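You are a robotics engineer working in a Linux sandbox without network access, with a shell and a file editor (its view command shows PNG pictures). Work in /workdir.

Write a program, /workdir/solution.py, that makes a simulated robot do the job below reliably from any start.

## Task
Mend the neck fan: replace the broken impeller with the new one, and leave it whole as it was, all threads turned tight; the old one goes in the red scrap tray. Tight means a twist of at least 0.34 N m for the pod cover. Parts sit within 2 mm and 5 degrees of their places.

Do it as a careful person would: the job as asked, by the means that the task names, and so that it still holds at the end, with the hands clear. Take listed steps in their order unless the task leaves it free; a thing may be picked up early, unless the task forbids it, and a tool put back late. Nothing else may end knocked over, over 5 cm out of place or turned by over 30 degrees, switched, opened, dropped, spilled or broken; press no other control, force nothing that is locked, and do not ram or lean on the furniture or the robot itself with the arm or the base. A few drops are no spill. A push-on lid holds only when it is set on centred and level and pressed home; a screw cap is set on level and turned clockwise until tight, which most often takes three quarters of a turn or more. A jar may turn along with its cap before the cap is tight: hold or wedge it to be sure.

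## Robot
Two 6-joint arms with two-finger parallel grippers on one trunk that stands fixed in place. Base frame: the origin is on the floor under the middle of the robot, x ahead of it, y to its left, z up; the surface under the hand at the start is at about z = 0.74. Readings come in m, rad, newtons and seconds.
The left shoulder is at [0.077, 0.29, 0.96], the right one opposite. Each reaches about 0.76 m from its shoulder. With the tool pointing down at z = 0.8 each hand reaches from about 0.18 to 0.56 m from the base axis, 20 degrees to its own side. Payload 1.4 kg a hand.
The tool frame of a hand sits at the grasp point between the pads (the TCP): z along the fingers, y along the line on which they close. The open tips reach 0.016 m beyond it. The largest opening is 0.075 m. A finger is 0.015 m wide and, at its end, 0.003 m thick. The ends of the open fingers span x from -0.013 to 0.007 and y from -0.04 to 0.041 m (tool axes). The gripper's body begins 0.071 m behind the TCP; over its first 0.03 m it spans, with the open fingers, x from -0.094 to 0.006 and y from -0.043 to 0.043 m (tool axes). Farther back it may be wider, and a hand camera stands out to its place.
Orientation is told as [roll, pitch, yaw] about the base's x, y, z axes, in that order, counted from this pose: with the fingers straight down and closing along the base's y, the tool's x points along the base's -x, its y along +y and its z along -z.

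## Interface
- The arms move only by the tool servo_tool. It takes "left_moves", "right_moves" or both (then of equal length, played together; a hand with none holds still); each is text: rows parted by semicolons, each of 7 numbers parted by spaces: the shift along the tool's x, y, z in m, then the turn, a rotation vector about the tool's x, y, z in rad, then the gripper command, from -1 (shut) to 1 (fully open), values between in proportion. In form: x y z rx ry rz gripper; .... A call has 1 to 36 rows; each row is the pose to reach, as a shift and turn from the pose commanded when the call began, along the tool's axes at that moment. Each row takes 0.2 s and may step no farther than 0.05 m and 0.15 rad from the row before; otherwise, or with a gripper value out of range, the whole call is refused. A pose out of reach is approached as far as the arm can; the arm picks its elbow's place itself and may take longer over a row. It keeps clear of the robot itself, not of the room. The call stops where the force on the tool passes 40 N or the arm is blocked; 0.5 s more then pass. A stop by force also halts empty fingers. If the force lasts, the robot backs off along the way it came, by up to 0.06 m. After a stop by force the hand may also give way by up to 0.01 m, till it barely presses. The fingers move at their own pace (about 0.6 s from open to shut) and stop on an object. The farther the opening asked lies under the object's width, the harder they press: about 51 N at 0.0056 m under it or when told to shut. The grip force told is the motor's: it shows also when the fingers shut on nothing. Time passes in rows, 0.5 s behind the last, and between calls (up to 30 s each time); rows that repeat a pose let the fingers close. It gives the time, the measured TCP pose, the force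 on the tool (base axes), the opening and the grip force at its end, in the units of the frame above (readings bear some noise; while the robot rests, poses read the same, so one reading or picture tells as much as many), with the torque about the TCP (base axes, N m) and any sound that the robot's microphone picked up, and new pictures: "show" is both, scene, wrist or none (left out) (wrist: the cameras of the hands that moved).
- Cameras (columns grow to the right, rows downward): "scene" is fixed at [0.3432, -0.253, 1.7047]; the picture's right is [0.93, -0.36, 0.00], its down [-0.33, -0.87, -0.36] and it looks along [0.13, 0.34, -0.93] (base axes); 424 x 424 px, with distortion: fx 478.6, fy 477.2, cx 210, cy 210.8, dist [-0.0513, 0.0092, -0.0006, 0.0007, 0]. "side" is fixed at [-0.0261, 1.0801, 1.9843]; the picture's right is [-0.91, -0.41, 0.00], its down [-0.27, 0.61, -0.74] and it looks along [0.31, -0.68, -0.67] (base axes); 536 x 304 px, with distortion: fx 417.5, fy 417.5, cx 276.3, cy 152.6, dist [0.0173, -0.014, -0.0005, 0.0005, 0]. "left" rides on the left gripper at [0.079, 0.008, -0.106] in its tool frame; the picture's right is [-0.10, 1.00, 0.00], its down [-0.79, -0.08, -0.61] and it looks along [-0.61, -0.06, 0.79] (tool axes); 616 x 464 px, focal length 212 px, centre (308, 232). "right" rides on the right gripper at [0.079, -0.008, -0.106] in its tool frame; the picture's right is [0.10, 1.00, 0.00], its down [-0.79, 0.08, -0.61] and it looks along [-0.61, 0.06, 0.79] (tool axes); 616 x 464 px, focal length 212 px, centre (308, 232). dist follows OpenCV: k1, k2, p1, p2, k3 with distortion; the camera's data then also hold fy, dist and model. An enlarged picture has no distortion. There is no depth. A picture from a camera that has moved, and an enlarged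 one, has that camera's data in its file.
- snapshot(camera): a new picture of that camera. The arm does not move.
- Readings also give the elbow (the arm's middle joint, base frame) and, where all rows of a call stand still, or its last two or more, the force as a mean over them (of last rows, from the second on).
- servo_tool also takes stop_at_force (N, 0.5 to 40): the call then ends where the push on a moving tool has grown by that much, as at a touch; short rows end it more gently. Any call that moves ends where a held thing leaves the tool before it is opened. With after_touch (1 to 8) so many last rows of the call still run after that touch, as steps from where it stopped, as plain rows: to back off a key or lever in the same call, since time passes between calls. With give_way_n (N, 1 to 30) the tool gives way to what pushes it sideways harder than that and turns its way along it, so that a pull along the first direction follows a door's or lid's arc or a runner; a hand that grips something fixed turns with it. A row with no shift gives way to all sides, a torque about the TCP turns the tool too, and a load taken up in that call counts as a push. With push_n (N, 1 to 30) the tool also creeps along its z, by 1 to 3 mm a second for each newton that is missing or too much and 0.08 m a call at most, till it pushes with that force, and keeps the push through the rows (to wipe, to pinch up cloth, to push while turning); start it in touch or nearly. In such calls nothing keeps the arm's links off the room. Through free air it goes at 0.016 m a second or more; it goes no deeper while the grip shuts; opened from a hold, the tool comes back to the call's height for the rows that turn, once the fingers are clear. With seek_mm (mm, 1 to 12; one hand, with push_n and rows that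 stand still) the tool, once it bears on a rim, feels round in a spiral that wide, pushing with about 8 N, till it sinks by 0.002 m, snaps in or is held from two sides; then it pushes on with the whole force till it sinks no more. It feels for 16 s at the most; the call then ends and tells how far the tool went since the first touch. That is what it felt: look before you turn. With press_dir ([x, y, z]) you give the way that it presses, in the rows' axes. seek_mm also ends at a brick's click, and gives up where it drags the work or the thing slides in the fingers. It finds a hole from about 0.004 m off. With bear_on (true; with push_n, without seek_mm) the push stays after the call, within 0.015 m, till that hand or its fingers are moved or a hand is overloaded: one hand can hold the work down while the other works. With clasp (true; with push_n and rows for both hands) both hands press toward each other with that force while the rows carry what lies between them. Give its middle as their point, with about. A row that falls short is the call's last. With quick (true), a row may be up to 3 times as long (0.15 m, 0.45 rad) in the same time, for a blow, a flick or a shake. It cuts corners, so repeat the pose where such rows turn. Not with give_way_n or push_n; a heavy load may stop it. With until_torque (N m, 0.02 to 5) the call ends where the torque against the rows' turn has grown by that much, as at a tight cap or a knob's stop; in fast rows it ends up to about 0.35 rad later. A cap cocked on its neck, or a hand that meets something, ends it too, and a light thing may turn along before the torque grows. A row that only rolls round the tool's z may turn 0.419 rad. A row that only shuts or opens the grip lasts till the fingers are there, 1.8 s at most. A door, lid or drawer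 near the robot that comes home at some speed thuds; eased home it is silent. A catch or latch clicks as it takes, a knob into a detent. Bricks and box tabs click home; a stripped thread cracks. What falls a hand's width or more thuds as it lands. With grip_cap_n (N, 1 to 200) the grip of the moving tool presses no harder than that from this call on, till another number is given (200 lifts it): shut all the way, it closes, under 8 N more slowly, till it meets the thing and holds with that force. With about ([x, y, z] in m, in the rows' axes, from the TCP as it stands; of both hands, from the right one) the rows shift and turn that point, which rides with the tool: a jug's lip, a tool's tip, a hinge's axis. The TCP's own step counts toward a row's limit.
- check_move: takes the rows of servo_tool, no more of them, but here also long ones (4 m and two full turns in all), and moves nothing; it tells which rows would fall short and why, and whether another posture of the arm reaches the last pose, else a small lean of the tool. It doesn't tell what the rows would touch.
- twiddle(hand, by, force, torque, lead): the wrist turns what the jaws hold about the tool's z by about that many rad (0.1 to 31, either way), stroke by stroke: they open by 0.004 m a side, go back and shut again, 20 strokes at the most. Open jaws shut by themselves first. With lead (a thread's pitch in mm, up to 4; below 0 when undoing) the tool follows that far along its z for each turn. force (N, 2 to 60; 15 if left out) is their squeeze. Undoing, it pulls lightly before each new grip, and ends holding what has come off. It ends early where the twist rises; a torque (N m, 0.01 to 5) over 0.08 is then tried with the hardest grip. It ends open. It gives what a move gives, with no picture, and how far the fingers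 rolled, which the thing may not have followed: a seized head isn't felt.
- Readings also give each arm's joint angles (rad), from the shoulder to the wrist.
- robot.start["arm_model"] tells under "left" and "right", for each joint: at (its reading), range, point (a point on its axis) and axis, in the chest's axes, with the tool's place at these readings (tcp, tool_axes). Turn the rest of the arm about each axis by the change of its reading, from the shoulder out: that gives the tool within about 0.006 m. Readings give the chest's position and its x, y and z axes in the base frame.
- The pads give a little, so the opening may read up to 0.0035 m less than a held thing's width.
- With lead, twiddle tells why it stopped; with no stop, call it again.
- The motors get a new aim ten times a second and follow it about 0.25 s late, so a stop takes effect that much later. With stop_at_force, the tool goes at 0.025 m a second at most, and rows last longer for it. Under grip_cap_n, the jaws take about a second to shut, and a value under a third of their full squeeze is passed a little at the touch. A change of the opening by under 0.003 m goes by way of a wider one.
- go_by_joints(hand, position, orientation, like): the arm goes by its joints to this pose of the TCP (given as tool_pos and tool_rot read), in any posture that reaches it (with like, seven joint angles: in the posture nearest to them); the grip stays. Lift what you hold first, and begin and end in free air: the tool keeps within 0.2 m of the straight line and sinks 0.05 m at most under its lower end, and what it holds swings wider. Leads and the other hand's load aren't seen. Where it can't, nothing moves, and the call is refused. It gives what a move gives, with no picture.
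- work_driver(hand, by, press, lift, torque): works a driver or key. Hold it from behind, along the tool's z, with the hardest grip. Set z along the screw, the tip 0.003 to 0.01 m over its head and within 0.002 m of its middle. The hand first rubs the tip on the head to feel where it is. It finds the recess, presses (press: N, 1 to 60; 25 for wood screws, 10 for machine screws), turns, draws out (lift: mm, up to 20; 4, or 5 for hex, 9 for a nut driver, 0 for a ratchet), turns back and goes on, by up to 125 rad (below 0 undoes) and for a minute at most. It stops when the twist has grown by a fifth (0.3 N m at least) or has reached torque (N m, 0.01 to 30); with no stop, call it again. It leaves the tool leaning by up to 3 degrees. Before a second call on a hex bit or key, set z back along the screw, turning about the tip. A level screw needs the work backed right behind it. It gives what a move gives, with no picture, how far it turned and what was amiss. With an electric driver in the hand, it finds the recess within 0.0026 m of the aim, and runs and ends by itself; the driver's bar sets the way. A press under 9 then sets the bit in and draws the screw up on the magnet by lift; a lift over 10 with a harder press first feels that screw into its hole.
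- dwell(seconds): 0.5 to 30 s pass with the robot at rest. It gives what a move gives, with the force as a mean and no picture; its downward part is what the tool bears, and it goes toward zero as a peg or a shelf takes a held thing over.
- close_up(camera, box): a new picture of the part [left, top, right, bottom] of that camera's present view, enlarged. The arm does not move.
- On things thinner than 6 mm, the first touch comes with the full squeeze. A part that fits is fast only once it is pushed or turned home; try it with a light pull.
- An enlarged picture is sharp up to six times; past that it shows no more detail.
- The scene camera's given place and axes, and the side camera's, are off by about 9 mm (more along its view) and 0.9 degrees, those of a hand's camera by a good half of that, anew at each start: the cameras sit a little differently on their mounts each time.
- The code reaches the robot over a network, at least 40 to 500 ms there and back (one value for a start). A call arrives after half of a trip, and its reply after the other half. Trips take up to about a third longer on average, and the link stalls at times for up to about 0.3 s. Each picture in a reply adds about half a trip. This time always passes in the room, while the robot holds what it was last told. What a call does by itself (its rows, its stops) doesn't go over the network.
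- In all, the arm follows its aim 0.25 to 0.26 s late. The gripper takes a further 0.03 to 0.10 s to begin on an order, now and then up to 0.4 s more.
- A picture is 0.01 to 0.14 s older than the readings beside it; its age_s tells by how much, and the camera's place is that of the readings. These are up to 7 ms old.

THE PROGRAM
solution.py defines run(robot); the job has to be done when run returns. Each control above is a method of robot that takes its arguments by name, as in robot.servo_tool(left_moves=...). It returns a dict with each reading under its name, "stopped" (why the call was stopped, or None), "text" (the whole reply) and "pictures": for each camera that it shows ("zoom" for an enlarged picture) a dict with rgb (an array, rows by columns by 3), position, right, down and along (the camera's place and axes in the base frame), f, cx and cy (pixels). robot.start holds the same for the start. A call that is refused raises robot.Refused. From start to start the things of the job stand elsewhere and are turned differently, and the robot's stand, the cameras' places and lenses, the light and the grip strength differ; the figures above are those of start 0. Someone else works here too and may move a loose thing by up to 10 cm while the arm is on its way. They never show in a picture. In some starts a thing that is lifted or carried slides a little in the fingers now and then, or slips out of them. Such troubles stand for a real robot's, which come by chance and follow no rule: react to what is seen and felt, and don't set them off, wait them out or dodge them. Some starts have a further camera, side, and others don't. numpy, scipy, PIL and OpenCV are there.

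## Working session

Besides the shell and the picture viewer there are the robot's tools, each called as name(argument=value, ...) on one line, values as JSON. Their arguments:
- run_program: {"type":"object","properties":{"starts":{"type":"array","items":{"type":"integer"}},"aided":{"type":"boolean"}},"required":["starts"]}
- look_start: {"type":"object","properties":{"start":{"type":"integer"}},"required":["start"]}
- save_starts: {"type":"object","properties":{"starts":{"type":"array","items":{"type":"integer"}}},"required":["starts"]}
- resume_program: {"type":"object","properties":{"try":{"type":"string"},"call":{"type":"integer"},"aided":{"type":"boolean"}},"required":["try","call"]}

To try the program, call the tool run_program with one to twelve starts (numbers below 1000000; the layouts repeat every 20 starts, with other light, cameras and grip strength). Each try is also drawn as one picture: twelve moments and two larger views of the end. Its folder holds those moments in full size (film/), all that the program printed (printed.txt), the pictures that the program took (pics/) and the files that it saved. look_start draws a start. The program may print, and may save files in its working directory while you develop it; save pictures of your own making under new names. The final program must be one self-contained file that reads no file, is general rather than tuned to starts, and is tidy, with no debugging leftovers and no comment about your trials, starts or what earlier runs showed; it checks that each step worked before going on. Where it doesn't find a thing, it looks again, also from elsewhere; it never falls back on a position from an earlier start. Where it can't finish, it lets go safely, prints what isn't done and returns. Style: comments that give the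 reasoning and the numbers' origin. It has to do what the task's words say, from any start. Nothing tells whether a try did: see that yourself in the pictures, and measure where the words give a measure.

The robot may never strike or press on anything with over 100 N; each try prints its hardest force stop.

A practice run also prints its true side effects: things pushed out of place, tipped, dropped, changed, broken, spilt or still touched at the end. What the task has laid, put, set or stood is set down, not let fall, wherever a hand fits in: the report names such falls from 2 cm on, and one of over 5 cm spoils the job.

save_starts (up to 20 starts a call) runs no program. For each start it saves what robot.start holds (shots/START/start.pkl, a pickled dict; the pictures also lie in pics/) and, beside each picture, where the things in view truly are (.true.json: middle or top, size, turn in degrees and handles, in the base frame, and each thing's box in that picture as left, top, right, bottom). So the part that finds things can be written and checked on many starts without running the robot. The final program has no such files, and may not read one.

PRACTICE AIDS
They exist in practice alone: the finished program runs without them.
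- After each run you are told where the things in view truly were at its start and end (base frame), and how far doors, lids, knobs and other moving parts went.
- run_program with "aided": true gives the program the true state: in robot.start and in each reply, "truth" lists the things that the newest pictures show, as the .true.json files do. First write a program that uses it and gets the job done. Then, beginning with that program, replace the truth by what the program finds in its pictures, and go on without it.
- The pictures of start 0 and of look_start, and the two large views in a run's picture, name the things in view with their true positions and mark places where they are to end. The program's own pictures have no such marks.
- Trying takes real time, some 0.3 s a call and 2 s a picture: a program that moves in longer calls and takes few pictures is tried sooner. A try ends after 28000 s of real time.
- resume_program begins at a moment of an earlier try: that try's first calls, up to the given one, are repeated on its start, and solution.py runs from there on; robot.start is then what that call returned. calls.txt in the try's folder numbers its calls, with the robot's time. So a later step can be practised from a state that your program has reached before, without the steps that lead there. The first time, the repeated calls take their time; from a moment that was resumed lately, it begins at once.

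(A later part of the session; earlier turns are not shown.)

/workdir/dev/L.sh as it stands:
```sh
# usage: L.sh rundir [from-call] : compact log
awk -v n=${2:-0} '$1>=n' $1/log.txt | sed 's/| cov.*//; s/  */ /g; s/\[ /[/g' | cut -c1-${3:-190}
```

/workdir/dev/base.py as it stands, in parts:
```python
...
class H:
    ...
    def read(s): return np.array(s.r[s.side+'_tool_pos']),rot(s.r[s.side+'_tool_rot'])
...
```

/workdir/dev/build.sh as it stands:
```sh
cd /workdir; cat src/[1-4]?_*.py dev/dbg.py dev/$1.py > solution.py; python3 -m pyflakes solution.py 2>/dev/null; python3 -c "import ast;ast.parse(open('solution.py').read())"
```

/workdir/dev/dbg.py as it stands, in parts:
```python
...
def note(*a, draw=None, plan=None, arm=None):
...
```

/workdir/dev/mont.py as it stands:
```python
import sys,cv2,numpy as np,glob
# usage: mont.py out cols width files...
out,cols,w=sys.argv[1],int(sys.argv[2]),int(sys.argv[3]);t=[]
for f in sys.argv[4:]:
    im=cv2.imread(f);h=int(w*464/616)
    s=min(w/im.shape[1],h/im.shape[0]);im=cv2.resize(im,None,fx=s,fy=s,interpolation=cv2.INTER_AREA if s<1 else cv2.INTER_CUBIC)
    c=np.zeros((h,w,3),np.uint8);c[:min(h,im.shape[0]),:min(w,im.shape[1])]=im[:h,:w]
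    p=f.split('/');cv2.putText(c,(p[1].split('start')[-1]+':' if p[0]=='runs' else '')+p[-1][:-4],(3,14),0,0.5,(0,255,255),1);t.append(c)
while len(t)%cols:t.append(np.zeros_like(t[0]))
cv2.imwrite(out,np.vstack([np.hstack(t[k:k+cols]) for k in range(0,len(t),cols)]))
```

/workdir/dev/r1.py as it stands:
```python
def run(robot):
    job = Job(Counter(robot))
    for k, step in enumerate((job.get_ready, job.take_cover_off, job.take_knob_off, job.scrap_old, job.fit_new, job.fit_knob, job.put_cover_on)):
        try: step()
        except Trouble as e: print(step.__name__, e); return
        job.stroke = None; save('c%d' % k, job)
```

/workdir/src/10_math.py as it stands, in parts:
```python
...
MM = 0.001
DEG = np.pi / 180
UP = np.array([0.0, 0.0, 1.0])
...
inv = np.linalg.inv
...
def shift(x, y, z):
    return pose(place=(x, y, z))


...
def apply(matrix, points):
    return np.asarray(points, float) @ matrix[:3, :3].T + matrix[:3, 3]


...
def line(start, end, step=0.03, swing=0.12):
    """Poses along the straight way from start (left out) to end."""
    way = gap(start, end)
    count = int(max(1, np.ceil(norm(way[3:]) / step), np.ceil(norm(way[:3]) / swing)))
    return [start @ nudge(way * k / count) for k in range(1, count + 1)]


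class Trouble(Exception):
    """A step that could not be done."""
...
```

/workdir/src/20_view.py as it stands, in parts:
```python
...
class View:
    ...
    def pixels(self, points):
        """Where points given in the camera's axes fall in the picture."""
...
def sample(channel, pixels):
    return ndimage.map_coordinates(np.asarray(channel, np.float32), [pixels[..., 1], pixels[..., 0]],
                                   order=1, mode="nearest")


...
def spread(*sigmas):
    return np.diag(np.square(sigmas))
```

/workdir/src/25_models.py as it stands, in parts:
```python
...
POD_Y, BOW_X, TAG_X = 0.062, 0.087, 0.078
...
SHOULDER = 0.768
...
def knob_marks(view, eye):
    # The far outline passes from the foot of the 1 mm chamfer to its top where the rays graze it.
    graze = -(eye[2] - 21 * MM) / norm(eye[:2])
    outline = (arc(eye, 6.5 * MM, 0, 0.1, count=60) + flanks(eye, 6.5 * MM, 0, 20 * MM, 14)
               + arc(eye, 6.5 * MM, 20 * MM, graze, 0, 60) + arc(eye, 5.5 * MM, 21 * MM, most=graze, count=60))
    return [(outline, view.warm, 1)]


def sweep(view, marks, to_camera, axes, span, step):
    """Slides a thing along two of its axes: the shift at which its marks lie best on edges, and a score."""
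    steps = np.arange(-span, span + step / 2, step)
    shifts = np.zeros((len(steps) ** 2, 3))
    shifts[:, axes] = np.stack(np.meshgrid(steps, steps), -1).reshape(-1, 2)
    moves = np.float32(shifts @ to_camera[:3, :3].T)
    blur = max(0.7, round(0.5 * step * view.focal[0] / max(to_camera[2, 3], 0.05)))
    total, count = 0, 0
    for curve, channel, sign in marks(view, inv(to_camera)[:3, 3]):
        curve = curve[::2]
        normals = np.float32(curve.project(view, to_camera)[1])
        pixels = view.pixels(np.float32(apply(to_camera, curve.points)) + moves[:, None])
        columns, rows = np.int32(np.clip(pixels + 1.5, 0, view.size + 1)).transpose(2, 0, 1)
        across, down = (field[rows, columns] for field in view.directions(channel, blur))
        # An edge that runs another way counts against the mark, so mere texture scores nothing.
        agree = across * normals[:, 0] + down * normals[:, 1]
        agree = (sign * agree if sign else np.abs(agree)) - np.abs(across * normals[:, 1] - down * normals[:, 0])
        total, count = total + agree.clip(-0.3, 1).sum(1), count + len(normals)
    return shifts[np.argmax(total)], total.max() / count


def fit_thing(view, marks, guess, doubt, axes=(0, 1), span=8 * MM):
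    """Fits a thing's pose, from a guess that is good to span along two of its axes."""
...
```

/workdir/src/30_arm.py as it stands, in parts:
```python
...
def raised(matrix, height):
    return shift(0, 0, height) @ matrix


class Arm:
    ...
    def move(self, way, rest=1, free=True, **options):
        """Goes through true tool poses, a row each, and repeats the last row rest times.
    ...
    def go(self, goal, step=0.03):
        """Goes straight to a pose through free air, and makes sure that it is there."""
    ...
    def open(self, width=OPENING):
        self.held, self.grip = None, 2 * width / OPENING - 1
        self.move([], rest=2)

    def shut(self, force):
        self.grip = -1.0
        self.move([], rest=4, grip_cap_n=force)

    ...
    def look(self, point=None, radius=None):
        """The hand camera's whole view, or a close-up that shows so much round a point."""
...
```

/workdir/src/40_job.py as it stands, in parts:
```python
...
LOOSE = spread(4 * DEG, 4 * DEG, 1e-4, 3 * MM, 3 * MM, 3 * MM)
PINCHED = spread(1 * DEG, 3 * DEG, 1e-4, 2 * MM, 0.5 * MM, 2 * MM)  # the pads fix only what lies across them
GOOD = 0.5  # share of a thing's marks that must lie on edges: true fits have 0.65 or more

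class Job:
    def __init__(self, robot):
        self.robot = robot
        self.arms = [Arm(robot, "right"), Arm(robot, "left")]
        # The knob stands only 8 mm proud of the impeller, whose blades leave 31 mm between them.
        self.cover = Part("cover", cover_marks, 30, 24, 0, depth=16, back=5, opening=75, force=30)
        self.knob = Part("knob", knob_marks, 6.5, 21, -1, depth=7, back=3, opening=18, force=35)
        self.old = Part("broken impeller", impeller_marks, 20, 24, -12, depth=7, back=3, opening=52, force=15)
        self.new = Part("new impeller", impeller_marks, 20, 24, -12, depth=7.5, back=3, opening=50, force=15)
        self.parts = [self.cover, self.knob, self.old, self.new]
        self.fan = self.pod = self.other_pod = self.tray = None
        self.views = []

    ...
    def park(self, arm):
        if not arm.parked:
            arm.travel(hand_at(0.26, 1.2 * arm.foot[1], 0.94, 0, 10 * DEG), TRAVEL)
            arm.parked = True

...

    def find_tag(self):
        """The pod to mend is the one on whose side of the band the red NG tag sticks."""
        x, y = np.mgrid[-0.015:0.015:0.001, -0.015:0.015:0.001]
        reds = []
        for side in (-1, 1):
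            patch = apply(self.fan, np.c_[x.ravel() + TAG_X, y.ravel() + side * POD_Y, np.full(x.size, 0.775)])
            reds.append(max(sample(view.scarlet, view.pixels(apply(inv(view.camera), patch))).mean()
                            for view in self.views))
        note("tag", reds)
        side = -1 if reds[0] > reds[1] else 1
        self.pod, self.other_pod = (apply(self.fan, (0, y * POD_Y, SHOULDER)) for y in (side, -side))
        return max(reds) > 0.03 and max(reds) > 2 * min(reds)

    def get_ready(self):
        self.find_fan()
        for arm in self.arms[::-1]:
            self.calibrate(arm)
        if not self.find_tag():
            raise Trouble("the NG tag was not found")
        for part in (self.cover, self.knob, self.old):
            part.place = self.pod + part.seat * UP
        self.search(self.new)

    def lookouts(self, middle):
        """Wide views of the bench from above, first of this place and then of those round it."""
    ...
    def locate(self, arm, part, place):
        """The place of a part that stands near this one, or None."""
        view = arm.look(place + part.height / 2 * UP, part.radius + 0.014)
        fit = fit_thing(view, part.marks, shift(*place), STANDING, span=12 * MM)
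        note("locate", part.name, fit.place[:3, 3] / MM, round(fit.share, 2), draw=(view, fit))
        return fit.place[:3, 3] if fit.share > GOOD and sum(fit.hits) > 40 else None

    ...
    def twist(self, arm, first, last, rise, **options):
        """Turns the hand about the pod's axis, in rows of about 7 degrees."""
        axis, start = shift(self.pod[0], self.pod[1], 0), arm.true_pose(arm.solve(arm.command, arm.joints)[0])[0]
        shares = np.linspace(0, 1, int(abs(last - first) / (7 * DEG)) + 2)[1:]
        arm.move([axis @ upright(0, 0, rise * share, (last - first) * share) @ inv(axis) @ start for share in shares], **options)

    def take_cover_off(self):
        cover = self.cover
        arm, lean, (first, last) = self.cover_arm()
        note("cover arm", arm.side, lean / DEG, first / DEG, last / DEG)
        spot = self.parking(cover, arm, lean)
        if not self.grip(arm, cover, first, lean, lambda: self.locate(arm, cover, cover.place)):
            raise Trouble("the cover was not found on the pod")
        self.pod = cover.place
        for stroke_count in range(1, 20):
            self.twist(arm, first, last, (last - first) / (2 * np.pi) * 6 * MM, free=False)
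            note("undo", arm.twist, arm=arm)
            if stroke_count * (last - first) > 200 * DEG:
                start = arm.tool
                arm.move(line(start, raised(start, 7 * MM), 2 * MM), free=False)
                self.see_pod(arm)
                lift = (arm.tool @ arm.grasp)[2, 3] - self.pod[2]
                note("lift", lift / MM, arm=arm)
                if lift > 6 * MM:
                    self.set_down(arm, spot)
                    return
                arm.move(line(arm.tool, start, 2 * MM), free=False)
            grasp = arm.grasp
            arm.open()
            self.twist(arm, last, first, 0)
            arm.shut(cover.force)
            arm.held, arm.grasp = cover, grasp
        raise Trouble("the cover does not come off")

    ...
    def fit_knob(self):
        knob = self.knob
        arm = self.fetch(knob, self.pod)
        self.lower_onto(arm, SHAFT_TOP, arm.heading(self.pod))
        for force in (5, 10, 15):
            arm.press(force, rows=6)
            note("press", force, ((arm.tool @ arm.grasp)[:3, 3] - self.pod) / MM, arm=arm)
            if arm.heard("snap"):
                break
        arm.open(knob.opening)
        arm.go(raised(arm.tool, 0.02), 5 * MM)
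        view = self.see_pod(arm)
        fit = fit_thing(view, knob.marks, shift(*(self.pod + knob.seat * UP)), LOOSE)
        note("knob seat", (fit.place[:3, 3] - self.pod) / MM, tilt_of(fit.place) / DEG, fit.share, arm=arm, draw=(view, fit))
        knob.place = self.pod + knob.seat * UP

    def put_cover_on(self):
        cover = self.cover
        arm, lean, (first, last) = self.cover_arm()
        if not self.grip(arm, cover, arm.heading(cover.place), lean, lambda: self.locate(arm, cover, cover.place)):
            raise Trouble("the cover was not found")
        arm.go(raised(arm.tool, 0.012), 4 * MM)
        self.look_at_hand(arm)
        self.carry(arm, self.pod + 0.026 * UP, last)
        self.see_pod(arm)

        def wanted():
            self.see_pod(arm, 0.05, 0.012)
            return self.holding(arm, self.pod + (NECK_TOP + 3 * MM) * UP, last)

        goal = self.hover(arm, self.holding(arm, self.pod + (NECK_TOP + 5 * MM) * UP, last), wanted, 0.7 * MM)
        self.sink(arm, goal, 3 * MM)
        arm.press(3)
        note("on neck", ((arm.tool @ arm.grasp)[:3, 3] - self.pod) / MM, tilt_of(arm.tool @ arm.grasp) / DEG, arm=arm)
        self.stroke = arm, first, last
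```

```bash
cd /workdir; python3 - <<'E'
s=open('src/40_job.py').read()
a=s.index('    def find_tag(self):'); b=s.index('    def get_ready(self):')
s=s[:a]+'''    def find_tag(self):
        """The pod to mend is the one on whose side of the band the red NG tag sticks."""
        x, y = np.mgrid[-0.015:0.015:0.001, -0.015:0.015:0.001]
        patches = [apply(self.fan, np.c_[x.ravel() + TAG_X, y.ravel() + side * POD_Y, np.full(x.size, 0.775)])
                   for side in (-1, 1)]
        for arm, _ in self.lookouts(apply(self.fan, (TAG_X, 0, 0))):
            view = arm.look(np.mean(patches, axis=(0, 1)), 0.1)
            reds = [sample(view.scarlet, view.pixels(apply(inv(view.camera), patch))).mean() for patch in patches]
            note("tag", np.array(reds) * 100, draw=(view,))
            if max(reds) > 0.025 and max(reds) > 3 * min(reds):  # the tag's red covers about a twelfth of its patch
                side = -1 if reds[0] > reds[1] else 1
                self.pod, self.other_pod = (apply(self.fan, (0, y * POD_Y, SHOULDER)) for y in (side, -side))
                return
        raise Trouble("the NG tag was not found")

'''+s[b:]
s=s.replace('''        if not self.find_tag():
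            raise Trouble("the NG tag was not found")
''','''        self.find_tag()
''')
s=s.replace('''        self.stroke = arm, first, last
''','''        yaw, turned, step = last, 0, 10 * DEG
        while arm.twist < 0.68:
            if turned > 400 * DEG:
                raise Trouble("the cover does not tighten")
            if yaw - step < first:
                grasp = arm.grasp
                arm.open()
                self.twist(arm, yaw, last, 0)
                arm.shut(cover.force)
                arm.held, arm.grasp, yaw = cover, grasp, last
            self.twist(arm, 0, -step, -step / (2 * np.pi) * 4 * MM, free=False)
            yaw, turned = yaw - step, turned + step
            if arm.twist > 0.2:
                step = 3 * DEG
            note("tw", round(turned / DEG), arm.twist)
        arm.open()
        arm.go(raised(arm.tool, 0.025), 5 * MM)
        note("cover seat", (self.locate(arm, cover, self.pod) - self.pod) / MM)
        self.park(arm)
''')
s=s.replace("opening=75, force=30)","opening=75, force=40)")
s=s.replace("(last - first) / (2 * np.pi) * 6 * MM","(last - first) / (2 * np.pi) * 4 * MM")
s=s.replace("arm.move(line(start, raised(start, 7 * MM), 2 * MM), free=False)","arm.move(line(start, raised(start, 10 * MM), 2 * MM), free=False)")
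s=s.replace("if lift > 6 * MM:","if lift > 5 * MM:")
s=s.replace('''        fit = fit_thing(view, knob.marks, shift(*(self.pod + knob.seat * UP)), LOOSE)
''','''        fit = fit_thing(view, knob_top_marks, shift(*(self.pod + knob.seat * UP)), ON_SHAFT, (0, 2), 6 * MM)
''')
s=s.replace('''GOOD = 0.5''','''ON_SHAFT = spread(1 * DEG, 1 * DEG, 1e-4, 0.5 * MM, 0.5 * MM, 4 * MM)
GOOD = 0.5''')
open('src/40_job.py','w').write(s)
s=open('src/25_models.py').read()
s=s.replace('''def sweep(''','''def knob_top_marks(view, eye):
    """On the shaft, the impeller hides the lower half of the knob."""
    return [(curve[curve.points[:, 2] > 13 * MM], channel, sign) for curve, channel, sign in knob_marks(view, eye)]


def sweep(''')
open('src/25_models.py','w').write(s)
E
sed -i 's/job.stroke = None; //' dev/r1.py; sh dev/build.sh r1
```

```text
(no output)
```

run_program(starts=[0,1,7,8,12,16], aided=true)

```text
start 0: the program ran to its end; ended at 395 s after 245 calls; force stops 0; side effects: none; picture: runs/025_start0/film.png
truly, at the start (base frame, m): new impeller middle [0.411, -0.193, 0.752], turned -52.0 degrees; pod cover middle [0.455, 0.073, 0.78], turned -90.0 degrees; broken impeller middle [0.455, 0.073, 0.768], turned -90.0 degrees; red scrap tray top [0.591, -0.053, 0.744], turned -34.0 degrees; pink fan box middle [0.385, -0.276, 0.778], turned -91.0 degrees; purple fan box middle [0.385, -0.362, 0.778], turned -90.0 degrees; neck fan body middle [0.522, 0.135, 0.769], turned -90.0 degrees; red scrap tray middle [0.591, -0.053, 0.755], turned -34.0 degrees; white lead box middle [0.398, -0.441, 0.76], turned -89.0 degrees; shipping label middle [0.568, -0.39, 0.815], turned -90.0 degrees; label feeder middle [0.594, -0.39, 0.777], turned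 -90.0 degrees
truly, at the end (base frame, m): new impeller middle [0.454, 0.073, 0.768], turned -38.0 degrees; retaining knob middle [0.454, 0.073, 0.778], turned -88.0 degrees; pod cover middle [0.454, 0.073, 0.78], turned 55.0 degrees; broken impeller middle [0.603, -0.054, 0.756], turned -110.0 degrees; red scrap tray top [0.591, -0.053, 0.744], turned -34.0 degrees; purple fan box middle [0.385, -0.362, 0.778], turned -90.0 degrees; pink fan box middle [0.385, -0.276, 0.778], turned -91.0 degrees; white lead box middle [0.398, -0.441, 0.76], turned -89.0 degrees; yellow key middle [0.363, 0.525, 0.745], turned -90.0 degrees; blue cell middle [0.453, 0.523, 0.754], turned -90.0 degrees; scent pad middle [0.503, 0.455, 0.745], turned -90.0 degrees; shipping label middle [0.568, -0.39, 0.815], turned -90.0 degrees; fan carton left bottom flap middle [0.35, -0.6, 0.749], turned to 0.0 degrees (shut 90.0, open 0.0); key board middle [0.453, 0.612, 0.758], turned -90.0 degrees; fan carton front bottom flap middle [0.347, -0.62, 0.742], turned to 0.0 degrees (shut 90.0, open 0.0); scent cap middle [0.568, 0.455, 0.745], turned -90.0 degrees
truly, parts that move: fan carton left bottom flap turns from 90 (shut) to 0 (open) degrees: 0 at the start, 0 to 0 on the way, 0 at the end; fan carton front bottom flap turns from 90 (shut) to 0 (open) degrees: 0 at the start, 0 to 0 on the way, 0 at the end; fan carton left wall turns from 90 (shut) to 0 (open) degrees: 2 at the start, 2 to 2 on the way, 2 at the end; fan carton left top flap turns from 90 (shut) to 0 (open) degrees: 0 at the start, 0 to 0 on the way, 0 at the end; fan carton front top flap turns from 90 (shut) to 0 (open) degrees: 0 at the start, 0 to 0 on the way, 0 at the end

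start 1: the program ran to its end; ended at 284 s after 197 calls; force stops 0; side effects: none; picture: runs/025_start1/film.png
truly, at the start (base frame, m): new impeller middle [0.312, -0.146, 0.752], turned 43.0 degrees; pod cover middle [0.455, -0.027, 0.78], turned -90.0 degrees; broken impeller middle [0.455, -0.027, 0.768], turned -90.0 degrees; red scrap tray top [0.531, -0.19, 0.744], turned -89.0 degrees; pink fan box middle [0.385, -0.376, 0.778], turned -91.0 degrees; neck fan body middle [0.522, 0.035, 0.769], turned -90.0 degrees; red scrap tray middle [0.531, -0.19, 0.755], turned -89.0 degrees; purple fan box middle [0.385, -0.462, 0.778], turned -90.0 degrees; yellow key middle [0.363, 0.425, 0.745], turned -90.0 degrees
truly, at the end (base frame, m): new impeller middle [0.454, -0.027, 0.768], turned 47.0 degrees; retaining knob middle [0.454, -0.027, 0.778], turned -92.0 degrees; pod cover middle [0.454, -0.027, 0.78], turned 60.0 degrees; broken impeller middle [0.531, -0.191, 0.756], turned -112.0 degrees; red scrap tray top [0.531, -0.19, 0.744], turned -89.0 degrees; pink fan box middle [0.385, -0.376, 0.778], turned -91.0 degrees; purple fan box middle [0.385, -0.462, 0.778], turned -90.0 degrees; yellow key middle [0.363, 0.425, 0.745], turned -90.0 degrees; blue cell middle [0.453, 0.423, 0.754], turned -90.0 degrees; strap eye middle [0.356, 0.535, 0.749], turned -90.0 degrees; white lead box middle [0.398, -0.541, 0.76], turned -89.0 degrees; scent pad middle [0.503, 0.355, 0.745], turned -90.0 degrees; shipping label middle [0.568, -0.49, 0.815], turned -90.0 degrees; scent cap middle [0.568, 0.355, 0.745], turned -90.0 degrees; small rotor middle [0.568, 0.44, 0.751], turned -90.0 degrees; red scrap tray middle [0.531, -0.19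, 0.755], turned -89.0 degrees
truly, parts that move: fan carton left bottom flap turns from 90 (shut) to 0 (open) degrees: 0 at the start, 0 to 0 on the way, 0 at the end; fan carton front bottom flap turns from 90 (shut) to 0 (open) degrees: 0 at the start, 0 to 0 on the way, 0 at the end; fan carton left wall turns from 90 (shut) to 0 (open) degrees: 2 at the start, 2 to 2 on the way, 2 at the end

start 7: the program ran to its end; ended at 286 s after 179 calls; force stops 0; side effects: none; picture: runs/025_start7/film.png
truly, at the start (base frame, m): new impeller middle [0.428, 0.1, 0.752], turned -150.0 degrees; pod cover middle [0.505, 0.023, 0.78], turned -90.0 degrees; broken impeller middle [0.505, 0.023, 0.768], turned -90.0 degrees; red scrap tray top [0.539, -0.163, 0.744], turned -120.0 degrees; neck fan body middle [0.572, 0.085, 0.769], turned -90.0 degrees; pink fan box middle [0.435, -0.326, 0.778], turned -91.0 degrees; red scrap tray middle [0.539, -0.163, 0.755], turned -120.0 degrees; purple fan box middle [0.435, -0.412, 0.778], turned -90.0 degrees; yellow key middle [0.413, 0.475, 0.745], turned -90.0 degrees; scent pad middle [0.553, 0.405, 0.745], turned -90.0 degrees
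truly, at the end (base frame, m): new impeller middle [0.505, 0.024, 0.768], turned -153.0 degrees; retaining knob middle [0.506, 0.023, 0.778], turned -89.0 degrees; pod cover middle [0.403, 0.088, 0.752], turned 99.0 degrees; broken impeller middle [0.54, -0.163, 0.756], turned -110.0 degrees; red scrap tray top [0.539, -0.163, 0.744], turned -120.0 degrees; neck fan body middle [0.572, 0.086, 0.769], turned -90.0 degrees; red scrap tray middle [0.539, -0.163, 0.755], turned -120.0 degrees; pink fan box middle [0.435, -0.326, 0.778], turned -91.0 degrees; purple fan box middle [0.435, -0.412, 0.778], turned -90.0 degrees; white lead box middle [0.448, -0.491, 0.76], turned -89.0 degrees; fan carton left bottom flap middle [0.4, -0.65, 0.749], turned to 0.0 degrees (shut 90.0, open 0.0); shipping label middle [0.618, -0.44, 0.815], turned -90.0 degrees; fan carton front bottom flap middle [0.397, -0.67, 0.742], turned to 0.0 degrees (shut 90.0, open 0.0); leaflet middle [0.826, 0.037, 0.873], turned -96.0 degrees; scent pad middle [0.553, 0.405, 0.745], turned -90.0 degrees; label feeder middle [0.644, -0.44, 0.777], turned -90.0 degrees
truly, parts that move: fan carton left bottom flap turns from 90 (shut) to 0 (open) degrees: 0 at the start, 0 to 0 on the way, 0 at the end; fan carton front bottom flap turns from 90 (shut) to 0 (open) degrees: 0 at the start, 0 to 0 on the way, 0 at the end; fan carton left wall turns from 90 (shut) to 0 (open) degrees: 2 at the start, 2 to 2 on the way, 2 at the end
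put_cover_on the cover was not found

start 8: the program ran to its end; ended at 258 s after 151 calls; force stops 0; side effects: none; picture: runs/025_start8/film.png
truly, at the start (base frame, m): new impeller middle [0.379, 0.002, 0.752], turned 75.0 degrees; pod cover middle [0.405, 0.123, 0.78], turned -90.0 degrees; broken impeller middle [0.405, 0.123, 0.768], turned -90.0 degrees; red scrap tray top [0.508, -0.022, 0.744], turned -98.0 degrees; pink fan box middle [0.335, -0.226, 0.778], turned -91.0 degrees; neck fan body middle [0.472, 0.185, 0.769], turned -90.0 degrees; purple fan box middle [0.335, -0.312, 0.778], turned -90.0 degrees; red scrap tray middle [0.508, -0.022, 0.755], turned -98.0 degrees; white lead box middle [0.348, -0.391, 0.76], turned -89.0 degrees; scent pad middle [0.453, 0.505, 0.745], turned -90.0 degrees; shipping label middle [0.518, -0.34, 0.815], turned -90.0 degrees; scent cap middle [0.518, 0.505, 0.745], turned -90.0 degrees; yellow key middle [0.313, 0.575, 0.745], turned -90.0 degrees; blue cell middle [0.403, 0.573, 0.754], turned -90.0 degrees; label feeder middle [0.544, -0.34, 0.777], turned -90.0 degrees
truly, at the end (base frame, m): new impeller middle [0.407, 0.124, 0.768], turned 91.0 degrees; retaining knob middle [0.407, 0.123, 0.778], turned -74.0 degrees; pod cover middle [0.269, 0.071, 0.752], turned 107.0 degrees; broken impeller middle [0.511, -0.02, 0.756], turned -109.0 degrees; red scrap tray top [0.508, -0.022, 0.744], turned -98.0 degrees; neck fan body middle [0.473, 0.186, 0.769], turned -90.0 degrees; purple fan box middle [0.335, -0.312, 0.778], turned -90.0 degrees; white lead box middle [0.348, -0.391, 0.76], turned -89.0 degrees; pink fan box middle [0.335, -0.226, 0.778], turned -91.0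 degrees; red scrap tray middle [0.508, -0.022, 0.755], turned -98.0 degrees; fan carton left bottom flap middle [0.301, -0.55, 0.749], turned to 0.0 degrees (shut 90.0, open 0.0); shipping label middle [0.518, -0.34, 0.815], turned -90.0 degrees; fan carton front bottom flap middle [0.297, -0.57, 0.742], turned to 0.0 degrees (shut 90.0, open 0.0); fan carton left wall middle [0.398, -0.55, 0.749], turned to 2.0 degrees (shut 90.0, open 0.0); fan carton middle [0.398, -0.57, 0.742], turned -90.0 degrees; label feeder middle [0.544, -0.34, 0.777], turned -90.0 degrees
truly, parts that move: fan carton left bottom flap turns from 90 (shut) to 0 (open) degrees: 0 at the start, 0 to 0 on the way, 0 at the end; fan carton front bottom flap turns from 90 (shut) to 0 (open) degrees: 0 at the start, 0 to 0 on the way, 0 at the end; fan carton left wall turns from 90 (shut) to 0 (open) degrees: 2 at the start, 2 to 2 on the way, 2 at the end; fan carton left top flap turns from 90 (shut) to 0 (open) degrees: 0 at the start, 0 to 0 on the way, 0 at the end; fan carton front top flap turns from 90 (shut) to 0 (open) degrees: 0 at the start, 0 to 0 on the way, 0 at the end
put_cover_on the cover was not found

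start 12: the program ran to its end; ended at 219 s after 131 calls; force stops 0; side effects: nf body is still touched; picture: runs/025_start12/film.png
truly, at the start (base frame, m): new impeller middle [0.392, 0.124, 0.752], turned 127.0 degrees; pod cover middle [0.505, 0.073, 0.78], turned -90.0 degrees; broken impeller middle [0.505, 0.073, 0.768], turned -90.0 degrees; red scrap tray top [0.587, -0.11, 0.744], turned -36.0 degrees; pink fan box middle [0.435, -0.276, 0.778], turned -91.0 degrees; neck fan body middle [0.572, 0.135, 0.769], turned -90.0 degrees; purple fan box middle [0.435, -0.362, 0.778], turned -90.0 degrees; red scrap tray middle [0.587, -0.11, 0.755], turned -36.0 degrees; scent pad middle [0.553, 0.455, 0.745], turned -90.0 degrees; yellow key middle [0.413, 0.525, 0.745], turned -90.0 degrees; white lead box middle [0.448, -0.441, 0.76], turned -89.0 degrees; blue cell middle [0.503, 0.523, 0.754], turned -90.0 degrees; scent cap middle [0.618, 0.455, 0.745], turned -90.0 degrees; shipping label middle [0.618, -0.39, 0.815], turned -90.0 degrees
truly, at the end (base frame, m): new impeller middle [0.503, 0.072, 0.787], turned 128.0 degrees; retaining knob middle [0.488, -0.007, 0.75], turned -96.0 degrees; pod cover middle [0.409, 0.037, 0.752], turned 97.0 degrees; broken impeller middle [0.594, -0.112, 0.756], turned -112.0 degrees; red scrap tray top [0.587, -0.11, 0.744], turned -36.0 degrees; neck fan body middle [0.57, 0.133, 0.787], turned -91.0 degrees; red scrap tray middle [0.587, -0.11, 0.755], turned -36.0 degrees; purple fan box middle [0.435, -0.362, 0.778], turned -90.0 degrees; pink fan box middle [0.435, -0.276, 0.778], turned -91.0 degrees; white lead box middle [0.448, -0.441, 0.76], turned -89.0 degrees; leaflet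 middle [0.827, 0.025, 0.873], turned -85.0 degrees; fan carton left bottom flap middle [0.4, -0.6, 0.749], turned to 0.0 degrees (shut 90.0, open 0.0); fan carton front bottom flap middle [0.397, -0.62, 0.742], turned to 0.0 degrees (shut 90.0, open 0.0); shipping label middle [0.618, -0.39, 0.815], turned -90.0 degrees; scent pad middle [0.553, 0.455, 0.745], turned -90.0 degrees; fan carton left wall middle [0.498, -0.6, 0.749], turned to 2.0 degrees (shut 90.0, open 0.0)
truly, parts that move: fan carton left bottom flap turns from 90 (shut) to 0 (open) degrees: 0 at the start, 0 to 0 on the way, 0 at the end; fan carton front bottom flap turns from 90 (shut) to 0 (open) degrees: 0 at the start, 0 to 0 on the way, 0 at the end; fan carton left wall turns from 90 (shut) to 0 (open) degrees: 2 at the start, 2 to 2 on the way, 2 at the end
fit_new the pod could not be made out

start 16: the program ran to its end; ended at 262 s after 162 calls; force stops 0; side effects: nf body is still touched; picture: runs/025_start16/film.png
truly, at the start (base frame, m): new impeller middle [0.453, -0.071, 0.752], turned -159.0 degrees; pod cover middle [0.505, 0.073, 0.78], turned -90.0 degrees; broken impeller middle [0.505, 0.073, 0.768], turned -90.0 degrees; red scrap tray top [0.613, -0.123, 0.744], turned -106.0 degrees; pink fan box middle [0.435, -0.276, 0.778], turned -91.0 degrees; neck fan body middle [0.572, 0.135, 0.769], turned -90.0 degrees; purple fan box middle [0.435, -0.362, 0.778], turned -90.0 degrees; red scrap tray middle [0.613, -0.123, 0.755], turned -106.0 degrees; white lead box middle [0.448, -0.441, 0.76], turned -89.0 degrees
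truly, at the end (base frame, m): new impeller middle [0.505, 0.072, 0.786], turned -142.0 degrees; retaining knob middle [0.471, -0.003, 0.75], turned -93.0 degrees; pod cover middle [0.408, 0.084, 0.752], turned 102.0 degrees; broken impeller middle [0.62, -0.126, 0.756], turned -114.0 degrees; red scrap tray top [0.613, -0.123, 0.744], turned -106.0 degrees; neck fan body middle [0.571, 0.134, 0.785], turned -90.0 degrees; red scrap tray middle [0.613, -0.123, 0.755], turned -106.0 degrees; purple fan box middle [0.435, -0.362, 0.778], turned -90.0 degrees; pink fan box middle [0.435, -0.276, 0.778], turned -91.0 degrees; white lead box middle [0.448, -0.441, 0.76], turned -89.0 degrees; leaflet middle [0.818, 0.077, 0.873], turned -93.0 degrees; fan carton left bottom flap middle [0.401, -0.6, 0.749], turned to 0.0 degrees (shut 90.0, open 0.0); fan carton front bottom flap middle [0.397, -0.62, 0.742], turned to 0.0 degrees (shut 90.0, open 0.0); shipping label middle [0.618, -0.39, 0.815], turned -90.0 degrees; fan carton left wall middle [0.498, -0.6, 0.749], turned to 2.0 degrees (shut 90.0, open 0.0); scent pad middle [0.553, 0.455, 0.745], turned -90.0 degrees
truly, parts that move: fan carton left bottom flap turns from 90 (shut) to 0 (open) degrees: 0 at the start, 0 to 0 on the way, 0 at the end; fan carton front bottom flap turns from 90 (shut) to 0 (open) degrees: 0 at the start, 0 to 0 on the way, 0 at the end; fan carton left wall turns from 90 (shut) to 0 (open) degrees: 2 at the start, 2 to 2 on the way, 2 at the end
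fit_new the pod could not be made out
```

```bash
cd /workdir; for s in 7 8; do echo == $s; sh dev/L.sh runs/025_start$s | grep -E "set |tag|likely|fetch|arm|tray|onto|seat|!" ; sh dev/L.sh runs/025_start$s | tail -2; done; for s in 12 16; do echo == $s;  sh dev/L.sh runs/025_start$s | grep -E "set |tag|likely|fetch|arm|tray|round|shut|!";  sh dev/L.sh runs/025_start$s | tail -6; done;  python3 dev/mont.py v/a.png 3 500 $(ls runs/025_start7/d/*.jpg | tail -1) $(ls runs/025_start8/d/*.jpg | tail -1)  $(ls runs/025_start12/d/*pod.jpg | tail -2) $(ls runs/025_start16/d/*pod.jpg | tail -2)
```

```text
== 7
27 t44 tag [7.97 0. ]
29 t47 likely new impeller [(0.52, array([0.44, 0.09])), (0.14, array([0.51, -0.39])), (0.13, array([0.53, -0.4 ])), (0.12, array([0.45, -0.39]))]
30 t47 cover arm left 20.0 -72.4529 7.5471
68 t113 set cover [-0.54 1.15 0.39] | F [-2.3 2.1 7.2] Mz 0.01 w 0.0582 tcp [411.15 -0.9 769.2 ] cmd-read [0. 0. 0.]
71 t118 knob arm 20.0
88 t150 ! heard: pop
96 t165 set knob [0.01 -0.65 -1.68] | F [-0.3 0.5 1.9] Mz -0.02 w 0.0118 tcp [495.45 -71.94 770.62] cmd-read [0. 0. 0.]
98 t168 tray 0.7456 [0.55 -0.18] 60.0
98 t168 old arm right 20.0
116 t194 set broken impeller [-0.76 0.61 -3.01] | F [-1.8 -0.2 1.5] Mz -0.02 w 0.039 tcp [550.83 -180.47 775.81] cmd-read [0. 0. 0.]
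119 t198 fetch new impeller left 20.0
143 t230 onto [-0.28 0.48 -2.48] | F [-0.4 -0.6 1.7] Mz 0.03 w 0.0392 tcp [518.38 8.71 804.49] cmd-read [0.25 -1. -1.01]
147 t235 new seat [-0.23 0.56 -11.49] 0.2842 0.925 | F [0.4 -1.2 -2.7] Mz 0.03 w 0.05 tcp [519.29 8.33 807.61] cmd-read [-0.14 -0.2 2.14] 
147 t235 fetch knob right 20.0
171 t268 onto [1.23 0.22 -2.49] | F [-6.3 -5.6 0.8] Mz 0.0 w 0.0117 tcp [514.97 7.73 802.16] cmd-read [-1.01 -0.18 -1.02]
172 t270 ! heard: snap
176 t274 knob seat [0.49 0.33 -1.66] 0.9412 0.875 | F [-5.7 -5.3 -0.3] Mz 0.01 w 0.0182 tcp [516.51 9.26 818.68] cmd-read [-0.32 -0.37 -0.56] 
176 t274 CHECKPOINT c5
179 t286 locate cover [413.46 -2.85 740.39] 0.0 
== 8
28 t50 tag [10.45 0.47]
30 t53 likely new impeller [(0.6, array([0.38, 0.01])), (0.2, array([0.32, -0.23])), (0.18, array([0.33, -0.29])), (0.17, array([0.34, -0.23]))]
31 t53 cover arm left 20.0 -66.2635 13.7365
57 t104 set cover [-1.25 0.39 -0.66] | F [-1.7 1.7 4.3] Mz 0.0 w 0.0582 tcp [304.18 148.71 764.39] cmd-read [0. 0. 0.]
59 t108 knob arm 20.0
72 t135 ! heard: pop
80 t150 set knob [-0.49 0.13 -2.13] | F [1.6 0.9 5.3] Mz -0.04 w 0.0115 tcp [334.62 72.9 770.14] cmd-read [0. 0. 0.]
82 t152 tray 0.5958 [0.51 -0.02] 80.0
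84 t156 tray 0.693 [0.51 -0.02] 80.0
84 t156 old arm right 20.0
100 t183 set broken impeller [0.17 -0.2 -2.46] | F [-5.6 -2.8 1.5] Mz -0.03 w 0.0386 tcp [507.97 -20.6 773. ] cmd-read [0. 0. 0.]
102 t186 fetch new impeller left 20.0
122 t218 onto [-0.03 0.17 -4.85] | F [0.7 0. 2.9] Mz -0.01 w 0.039 tcp [406.42 127.58 802.3 ] cmd-read [0.45 0.39 0.75]
126 t224 new seat [-0.44 0.71 -11.5 ] 0.3606 0.95 | F [-0.5 0.3 -1.9] Mz 0.0 w 0.05 tcp [406.92 126.04 806.39] cmd-read [-0.21 0.91 1.97] 
126 t224 fetch knob left 20.0
145 t248 onto [0.15 0.22 -4.47] | F [-0.8 0.5 2.1] Mz 0.0 w 0.0118 tcp [407.4 128.27 800.15] cmd-read [0.24 -0.05 -0.01]
146 t250 ! heard: snap
149 t253 knob seat [0.12 -0.2 -1.06] 0.4441 0.85 | F [0.2 -0.3 -2.5] Mz 0.02 w 0.0177 tcp [408.09 129.05 811.66] cmd-read [0. -0. 0.] 
149 t253 CHECKPOINT c5
151 t257 locate cover [318.83 141.85 741.35] 0.06 
== 12
28 t48 tag [8.57 0.03]
30 t51 likely new impeller [(0.46, array([0.4 , 0.11])), (0.18, array([0.44, -0.37])), (0.18, array([0.46, -0.37])), (0.16, array([0.45, -0.3 ]))]
31 t51 cover arm left 20.0 -67.8526 12.1474
39 t62 round [0.66 -0.27 0.1 ]
40 t64 shut 0.0584 | F [1. -0.7 1.8] Mz 0.02 w 0.0584 tcp [507.68 64.16 792.79] cmd-read [-0.63 1.02 1.14]
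55 t96 set cover [-0.4 0.93 1.28] | F [-3.6 2.6 4.6] Mz 0.04 w 0.0583 tcp [408.72 25.52 764.98] cmd-read [0. 0. 0.]
57 t100 knob arm 32.0
70 t120 round [-0.67 0.12 -0.1 ]
71 t122 shut 0.0116 | F [-6.1 -4.9 0.3] Mz 0.02 w 0.0116 tcp [503.03 61.73 797.83] cmd-read [0.13 -0.17 0.38]
74 t131 ! heard: pop
82 t145 set knob [-0.55 0.44 -1.59] | F [0.7 -0.4 6. ] Mz 0.04 w 0.0116 tcp [483.96 -18.43 768.93] cmd-read [0. 0. 0.]
85 t150 tray 0.8759 [0.59 -0.12] 140.0
85 t150 old arm right 32.0
97 t163 round [0.04 0.86 0.93]
98 t166 shut 0.0384 | F [-0.4 -0.2 0.5] Mz 0.03 w 0.0384 tcp [503.95 61.52 789.56] cmd-read [-0.32 -0.55 0.66]
103 t176 set broken impeller [0.96 -0.81 -2.44] | F [-1.8 -0.7 4.7] Mz -0.02 w 0.0384 tcp [590.31 -126.26 774.76] cmd-read [0. 0. 0.]
106 t180 fetch new impeller left 20.0
115 t194 round [0.3 0.37 0.03]
116 t197 shut 0.0391 | F [-1.8 1. 0.7] Mz 0.01 w 0.0391 tcp [393.77 114.26 773.13] cmd-read [-0.72 -1.17 1.2 ]
124 t206 hover [-0.58 0.24 0.17]
126 t208 grasp new impeller [-0.03 0.01] [0.03 -0.01 -0.02] 0.75
126 t208 pod [509.38 61.21 768.09] [-0.23 -0.34] [43, 29, 24, 47, 18, 16] 0.92 
126 t208 onto [0.02 0.06 -4.35] | F [0.3 0.1 1.9] Mz 0.04 w 0.0391 tcp [507.18 63.08 800.99] cmd-read [0.09 0.36 0.66]
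127 t210 in | F [-4.2 1.5 2.1] Mz 0.03 w 0.0391 tcp [507.13 63.31 787.91] cmd-read [0.46 0.77 0.74]
131 t219 pod [507.45 60.27 768.69] [-0.18 0.01] [0, 0, 0, 34, 1, 2] 0.18 
== 16
31 t53 tag [9.6 0.09]
33 t57 likely new impeller [(0.51, array([0.44, -0.07])), (0.18, array([0.43, -0.35])), (0.17, array([0.43, -0.28])), (0.15, array([0.49, -0.35]))]
34 t57 cover arm left 20.0 -67.7286 12.2714
42 t69 round [0.25 0.4 1.13]
43 t71 shut 0.0587 | F [0.1 0.6 1.5] Mz 0.0 w 0.0587 tcp [493.05 74.83 793.29] cmd-read [-0.28 0.36 0.6 ]
58 t104 set cover [-0.33 1.42 -0.68] | F [-5.5 4.4 4.7] Mz 0.02 w 0.0579 tcp [392.93 83.42 765.17] cmd-read [0. 0. 0.]
61 t109 knob arm 28.0
76 t131 round [-0.1 0.74 0.19]
77 t133 shut 0.0119 | F [0.7 1.7 3.1] Mz 0.0 w 0.0119 tcp [490.13 71.19 798.36] cmd-read [0.04 -0.51 -0.2 ]
80 t142 ! heard: pop
91 t161 set knob [-0.45 -0.22 -1.88] | F [-4.8 -2.3 6. ] Mz -0.07 w 0.0119 tcp [456.03 -6.25 769.34] cmd-read [0. 0. 0.]
94 t165 tray 0.6472 [0.61 -0.13] 70.0
94 t165 old arm right 28.0
115 t188 round [-0.67 0.81 -0.59]
116 t191 shut 0.0389 | F [-2.9 -3.4 0.1] Mz -0.01 w 0.0389 tcp [490.28 69.75 787.67] cmd-read [-0.07 0.7 2.66]
127 t208 set broken impeller [0.13 0.57 -2.16] | F [-5. -2.2 4.6] Mz 0.02 w 0.0389 tcp [601.71 -127.77 771.87] cmd-read [0. 0. 0.]
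130 t213 fetch new impeller left 20.0
139 t229 round [-0.66 -0.64 -0.34]
140 t232 shut 0.039 | F [-6.2 5.5 0.6] Mz -0.02 w 0.039 tcp [442.52 -74.95 774.54] cmd-read [-0.76 1.35 1.71]
155 t249 hover [-0.67 -0.24 1.2 ]
157 t250 grasp new impeller [0.04 0.04] [-0.08 0.03 0.05] 0.78
157 t250 pod [496.76 71.38 767.95] [-0.27 -0.39] [43, 29, 25, 46, 22, 16] 0.94 
157 t250 onto [-0.03 0.1 -3.25] | F [-3.4 1.2 2.3] Mz 0.04 w 0.0393 tcp [494.76 72.79 799.9 ] cmd-read [-1.12 -0.25 -0.47]
158 t253 in | F [-0.7 -1.1 3.2] Mz 0.0 w 0.0393 tcp [493.8 73.22 785.36] cmd-read [0.15 -0.06 1.06]
162 t262 pod [494.68 69.64 768.06] [-0.8 -0.22] [0, 0, 0, 39, 4, 3] 0.23 
```

View /workdir/v/a.png

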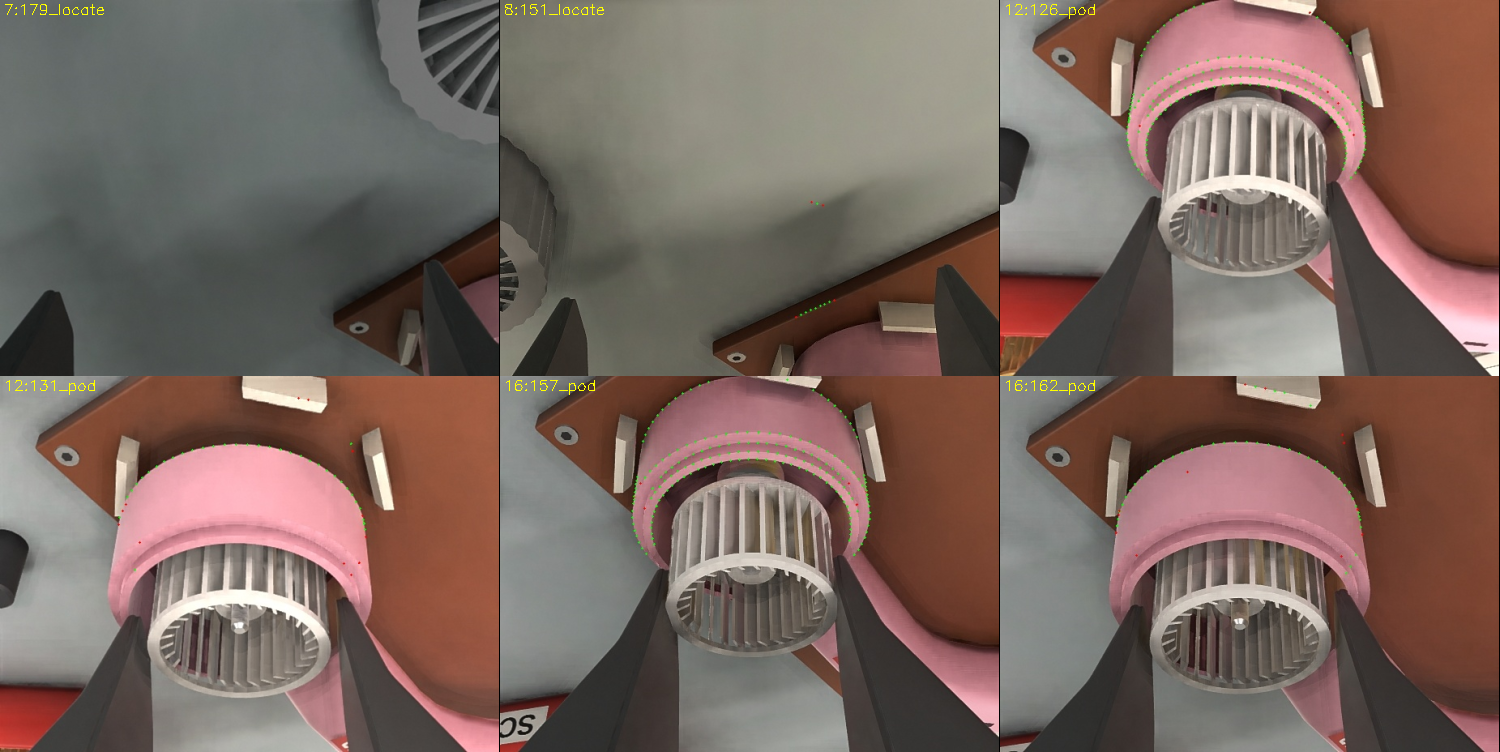

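```bash
cd /workdir; for s in 0 1; do echo == $s; sh dev/L.sh runs/025_start$s 0 150| grep -E "set |tag|likely|fetch|arm|tray|onto|seat|!|neck|round| in " | sed 's/| F.*//'; grep " tw " runs/025_start$s/log.txt | awk '{printf "%s:%s ", $4, $5}'; echo; done; grep -h " grasp " runs/025_start*/log.txt | sed 's/  */ /g; s/\[ /[/g' | awk -F'[][]' '{split($4,a," "); if (a[1]^2+a[3]^2>2.5) print}'; grep -c hover runs/025_start*/log.txt
```

```text
== 0
28 t53 tag [10.56 0.11]
30 t57 likely new impeller [(0.52, array([0.4 , -0.22])), (0.18, array([0.37, -0.38])), (0.17, array([0.36, -0.31])), (0.17, array([0.39, -0.38]))]
31 t57 cover arm left 20.0 -73.0564 6.9436
39 t70 round [0.05 -0.2 -0.06]
55 t107 set cover [-0.9 0.62 0.98] 
57 t110 knob arm 20.0
68 t130 round [0.33 1.01 1.73]
70 t135 ! left hand out of reach, approached as far as the arm can: row 12 (row 12: the arm would meet the other arm; short by 0.012 m and 0.017 rad)
75 t144 ! heard: pop
83 t160 set knob [-0.45 0.51 -0.64] 
85 t163 tray 0.8761 [0.59 -0.08] 150.0
85 t163 old arm right 32.0
97 t179 round [-1.15 0.4 -0.77]
103 t193 set broken impeller [4.2 1.07 -2.35] 
106 t198 fetch new impeller right 24.0
114 t210 round [-0.52 0.83 0.19]
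127 t228 onto [-0.08 0.69 -2.4 ] 
128 t231 in 
131 t234 new seat [-0.41 0.04 -11.65] 0.2713 0.7812 
131 t234 fetch knob left 20.0
140 t252 round [0.02 -0.41 0.83]
155 t272 onto [-2.41 1.47 -1.48] 
173 t293 onto [0.39 -0.04 5.03] 
191 t314 onto [-2.41 1.76 -0.85] 
197 t321 onto [0.17 0.29 -3.11] 
198 t323 ! heard: snap
202 t328 knob seat [-0.79 0.18 -0.06] 0.6618 0.625 
210 t340 round [0.48 0.8 -0.15]
221 t357 on neck [-0.66 -0.6 0.18] 0.0188 
244 t390 cover seat [-3.19 -0.4 0.8 ]
10:0.06 20:0.08 30:0.12 40:0.09 50:0.08 60:0.11 70:0.21 73:0.22 76:0.25 79:0.28 82:0.27 85:0.31 88:0.36 91:0.41 94:0.39 97:0.47 100:0.91 
== 1
27 t43 tag [11.52 0. ]
29 t46 likely new impeller [(0.67, array([0.32, -0.14])), (0.15, array([0.46, 0.11])), (0.14, array([0.44, -0.42])), (0.14, array([0.37, -0.37]))]
30 t46 cover arm right 20.0 -5.0609 74.9391
40 t58 round [0.66 0.25 1.84]
56 t91 set cover [-0.53 0.86 -1.38] 
58 t94 knob arm 20.0
66 t103 round [-0.38 0.54 -0.02]
70 t114 ! heard: pop
78 t128 set knob [-0.82 0.96 0.13] 
80 t131 tray 0.5703 [0.54 -0.18] 90.0
82 t134 tray 0.8352 [0.54 -0.18] 90.0
82 t134 old arm right 20.0
90 t143 round [0.23 -0.83 0.06]
96 t156 set broken impeller [-0.68 0.32 -2.74] 
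98 t159 fetch new impeller right 20.0
102 t166 likely new impeller [(0.52, array([0.4, -0.1])), (0.24, array([0.4 , -0.41])), (0.17, array([0.38, -0.41])), (0.16, array([0.57, -0.14]))]
103 t166 fetch new impeller right 20.0
113 t178 round [-0.13 -0.05 0.26]
128 t195 onto [-0.18 0.22 -3.89] 
129 t197 in 
132 t200 new seat [-0.18 0.01 -11.57] 0.2738 0.8187 
132 t200 fetch knob right 20.0
140 t210 round [-0.59 0.1 0.88]
151 t222 onto [0.24 -0.31 -2.22] 
152 t224 ! heard: snap
155 t227 knob seat [-0.15 0.03 -0.12] 0.287 0.45 
163 t237 round [0.28 0.04 0.36]
176 t254 on neck [0.85 -0.5 0.22] 0.1456 
196 t279 cover seat [-0.21 -0.51 1.18]
10:0.11 20:0.1 30:0.1 40:0.12 50:0.13 60:0.06 70:0.17 80:0.32 83:0.31 86:0.33 89:0.45 92:0.43 95:0.41 98:0.83 
155 t272 grasp knob [0.01 -1.08] [-2.03 -0.08 1.34] 0.66
157 t274 grasp knob [0.13 3.71] [2.17 -0.03 -1.76] 0.65
165 t283 grasp knob [-0.55 -1.84] [-1.27 -0.24 1.03] 0.62
167 t286 grasp knob [-0.14 -7.4 ] [-1.75 0.06 2.44] 0.62
179 t300 grasp knob [0.75 7.28] [1.38 0.03 -2.75] 0.73
183 t305 grasp knob [-0.33 4.42] [1.45 -0.06 -1.93] 0.98
191 t314 grasp knob [-0.3 -3.01] [-3.36 -0.39 2.56] 0.63
193 t316 grasp knob [-0.26 4.03] [3.12 0.13 -2.8 ] 0.9
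52 t84 grasp cover [-0.34 0.15] [-1.79 0.08 1.03] 0.79
116 t182 grasp new impeller [-2.47 -1.43] [-3.18 -1.12 1.7 ] 0.49
118 t198 grasp new impeller [2.09 -1.69] [6.44 1.15 -1.65] 0.43
120 t202 grasp new impeller [2.22 -0.13] [1.41 2.22 1.39] 0.64
125 t205 grasp broken impeller [-0.05 -0.23] [0.08 0.05 1.81] 0.68
143 t235 grasp new impeller [-1.66 -0.59] [4.03 -1.27 3.24] 0.36
145 t238 grasp new impeller [-0.57 -1.03] [1.26 -1.41 3.63] 0.35
147 t240 grasp new impeller [0.08 -0.49] [0.78 -1.34 3.93] 0.48
149 t242 grasp new impeller [0.88 -0.81] [2.43 -1.44 3. ] 0.69
64 t105 grasp cover [-0.07 0.17] [-1.21 1.3 -2.45] 0.8
runs/025_start0/log.txt:40
runs/025_start1/log.txt:23
runs/025_start12/log.txt:14
runs/025_start16/log.txt:20
runs/025_start7/log.txt:27
runs/025_start8/log.txt:16
```

```bash
cd /workdir; D=runs/025_start0/d; grep -l "145 t238 grasp" runs/025*/log.txt;  grep -l "116 t182 grasp" runs/025*/log.txt; python3 dev/mont.py v/a.png 3 500 $D/155_grasp.jpg $D/167_grasp.jpg $D/183_grasp.jpg runs/025_start16/d/143_grasp.jpg runs/025_start16/d/149_grasp.jpg runs/025_start1/d/116_grasp.jpg
```

```text
runs/025_start16/log.txt
runs/025_start1/log.txt
```

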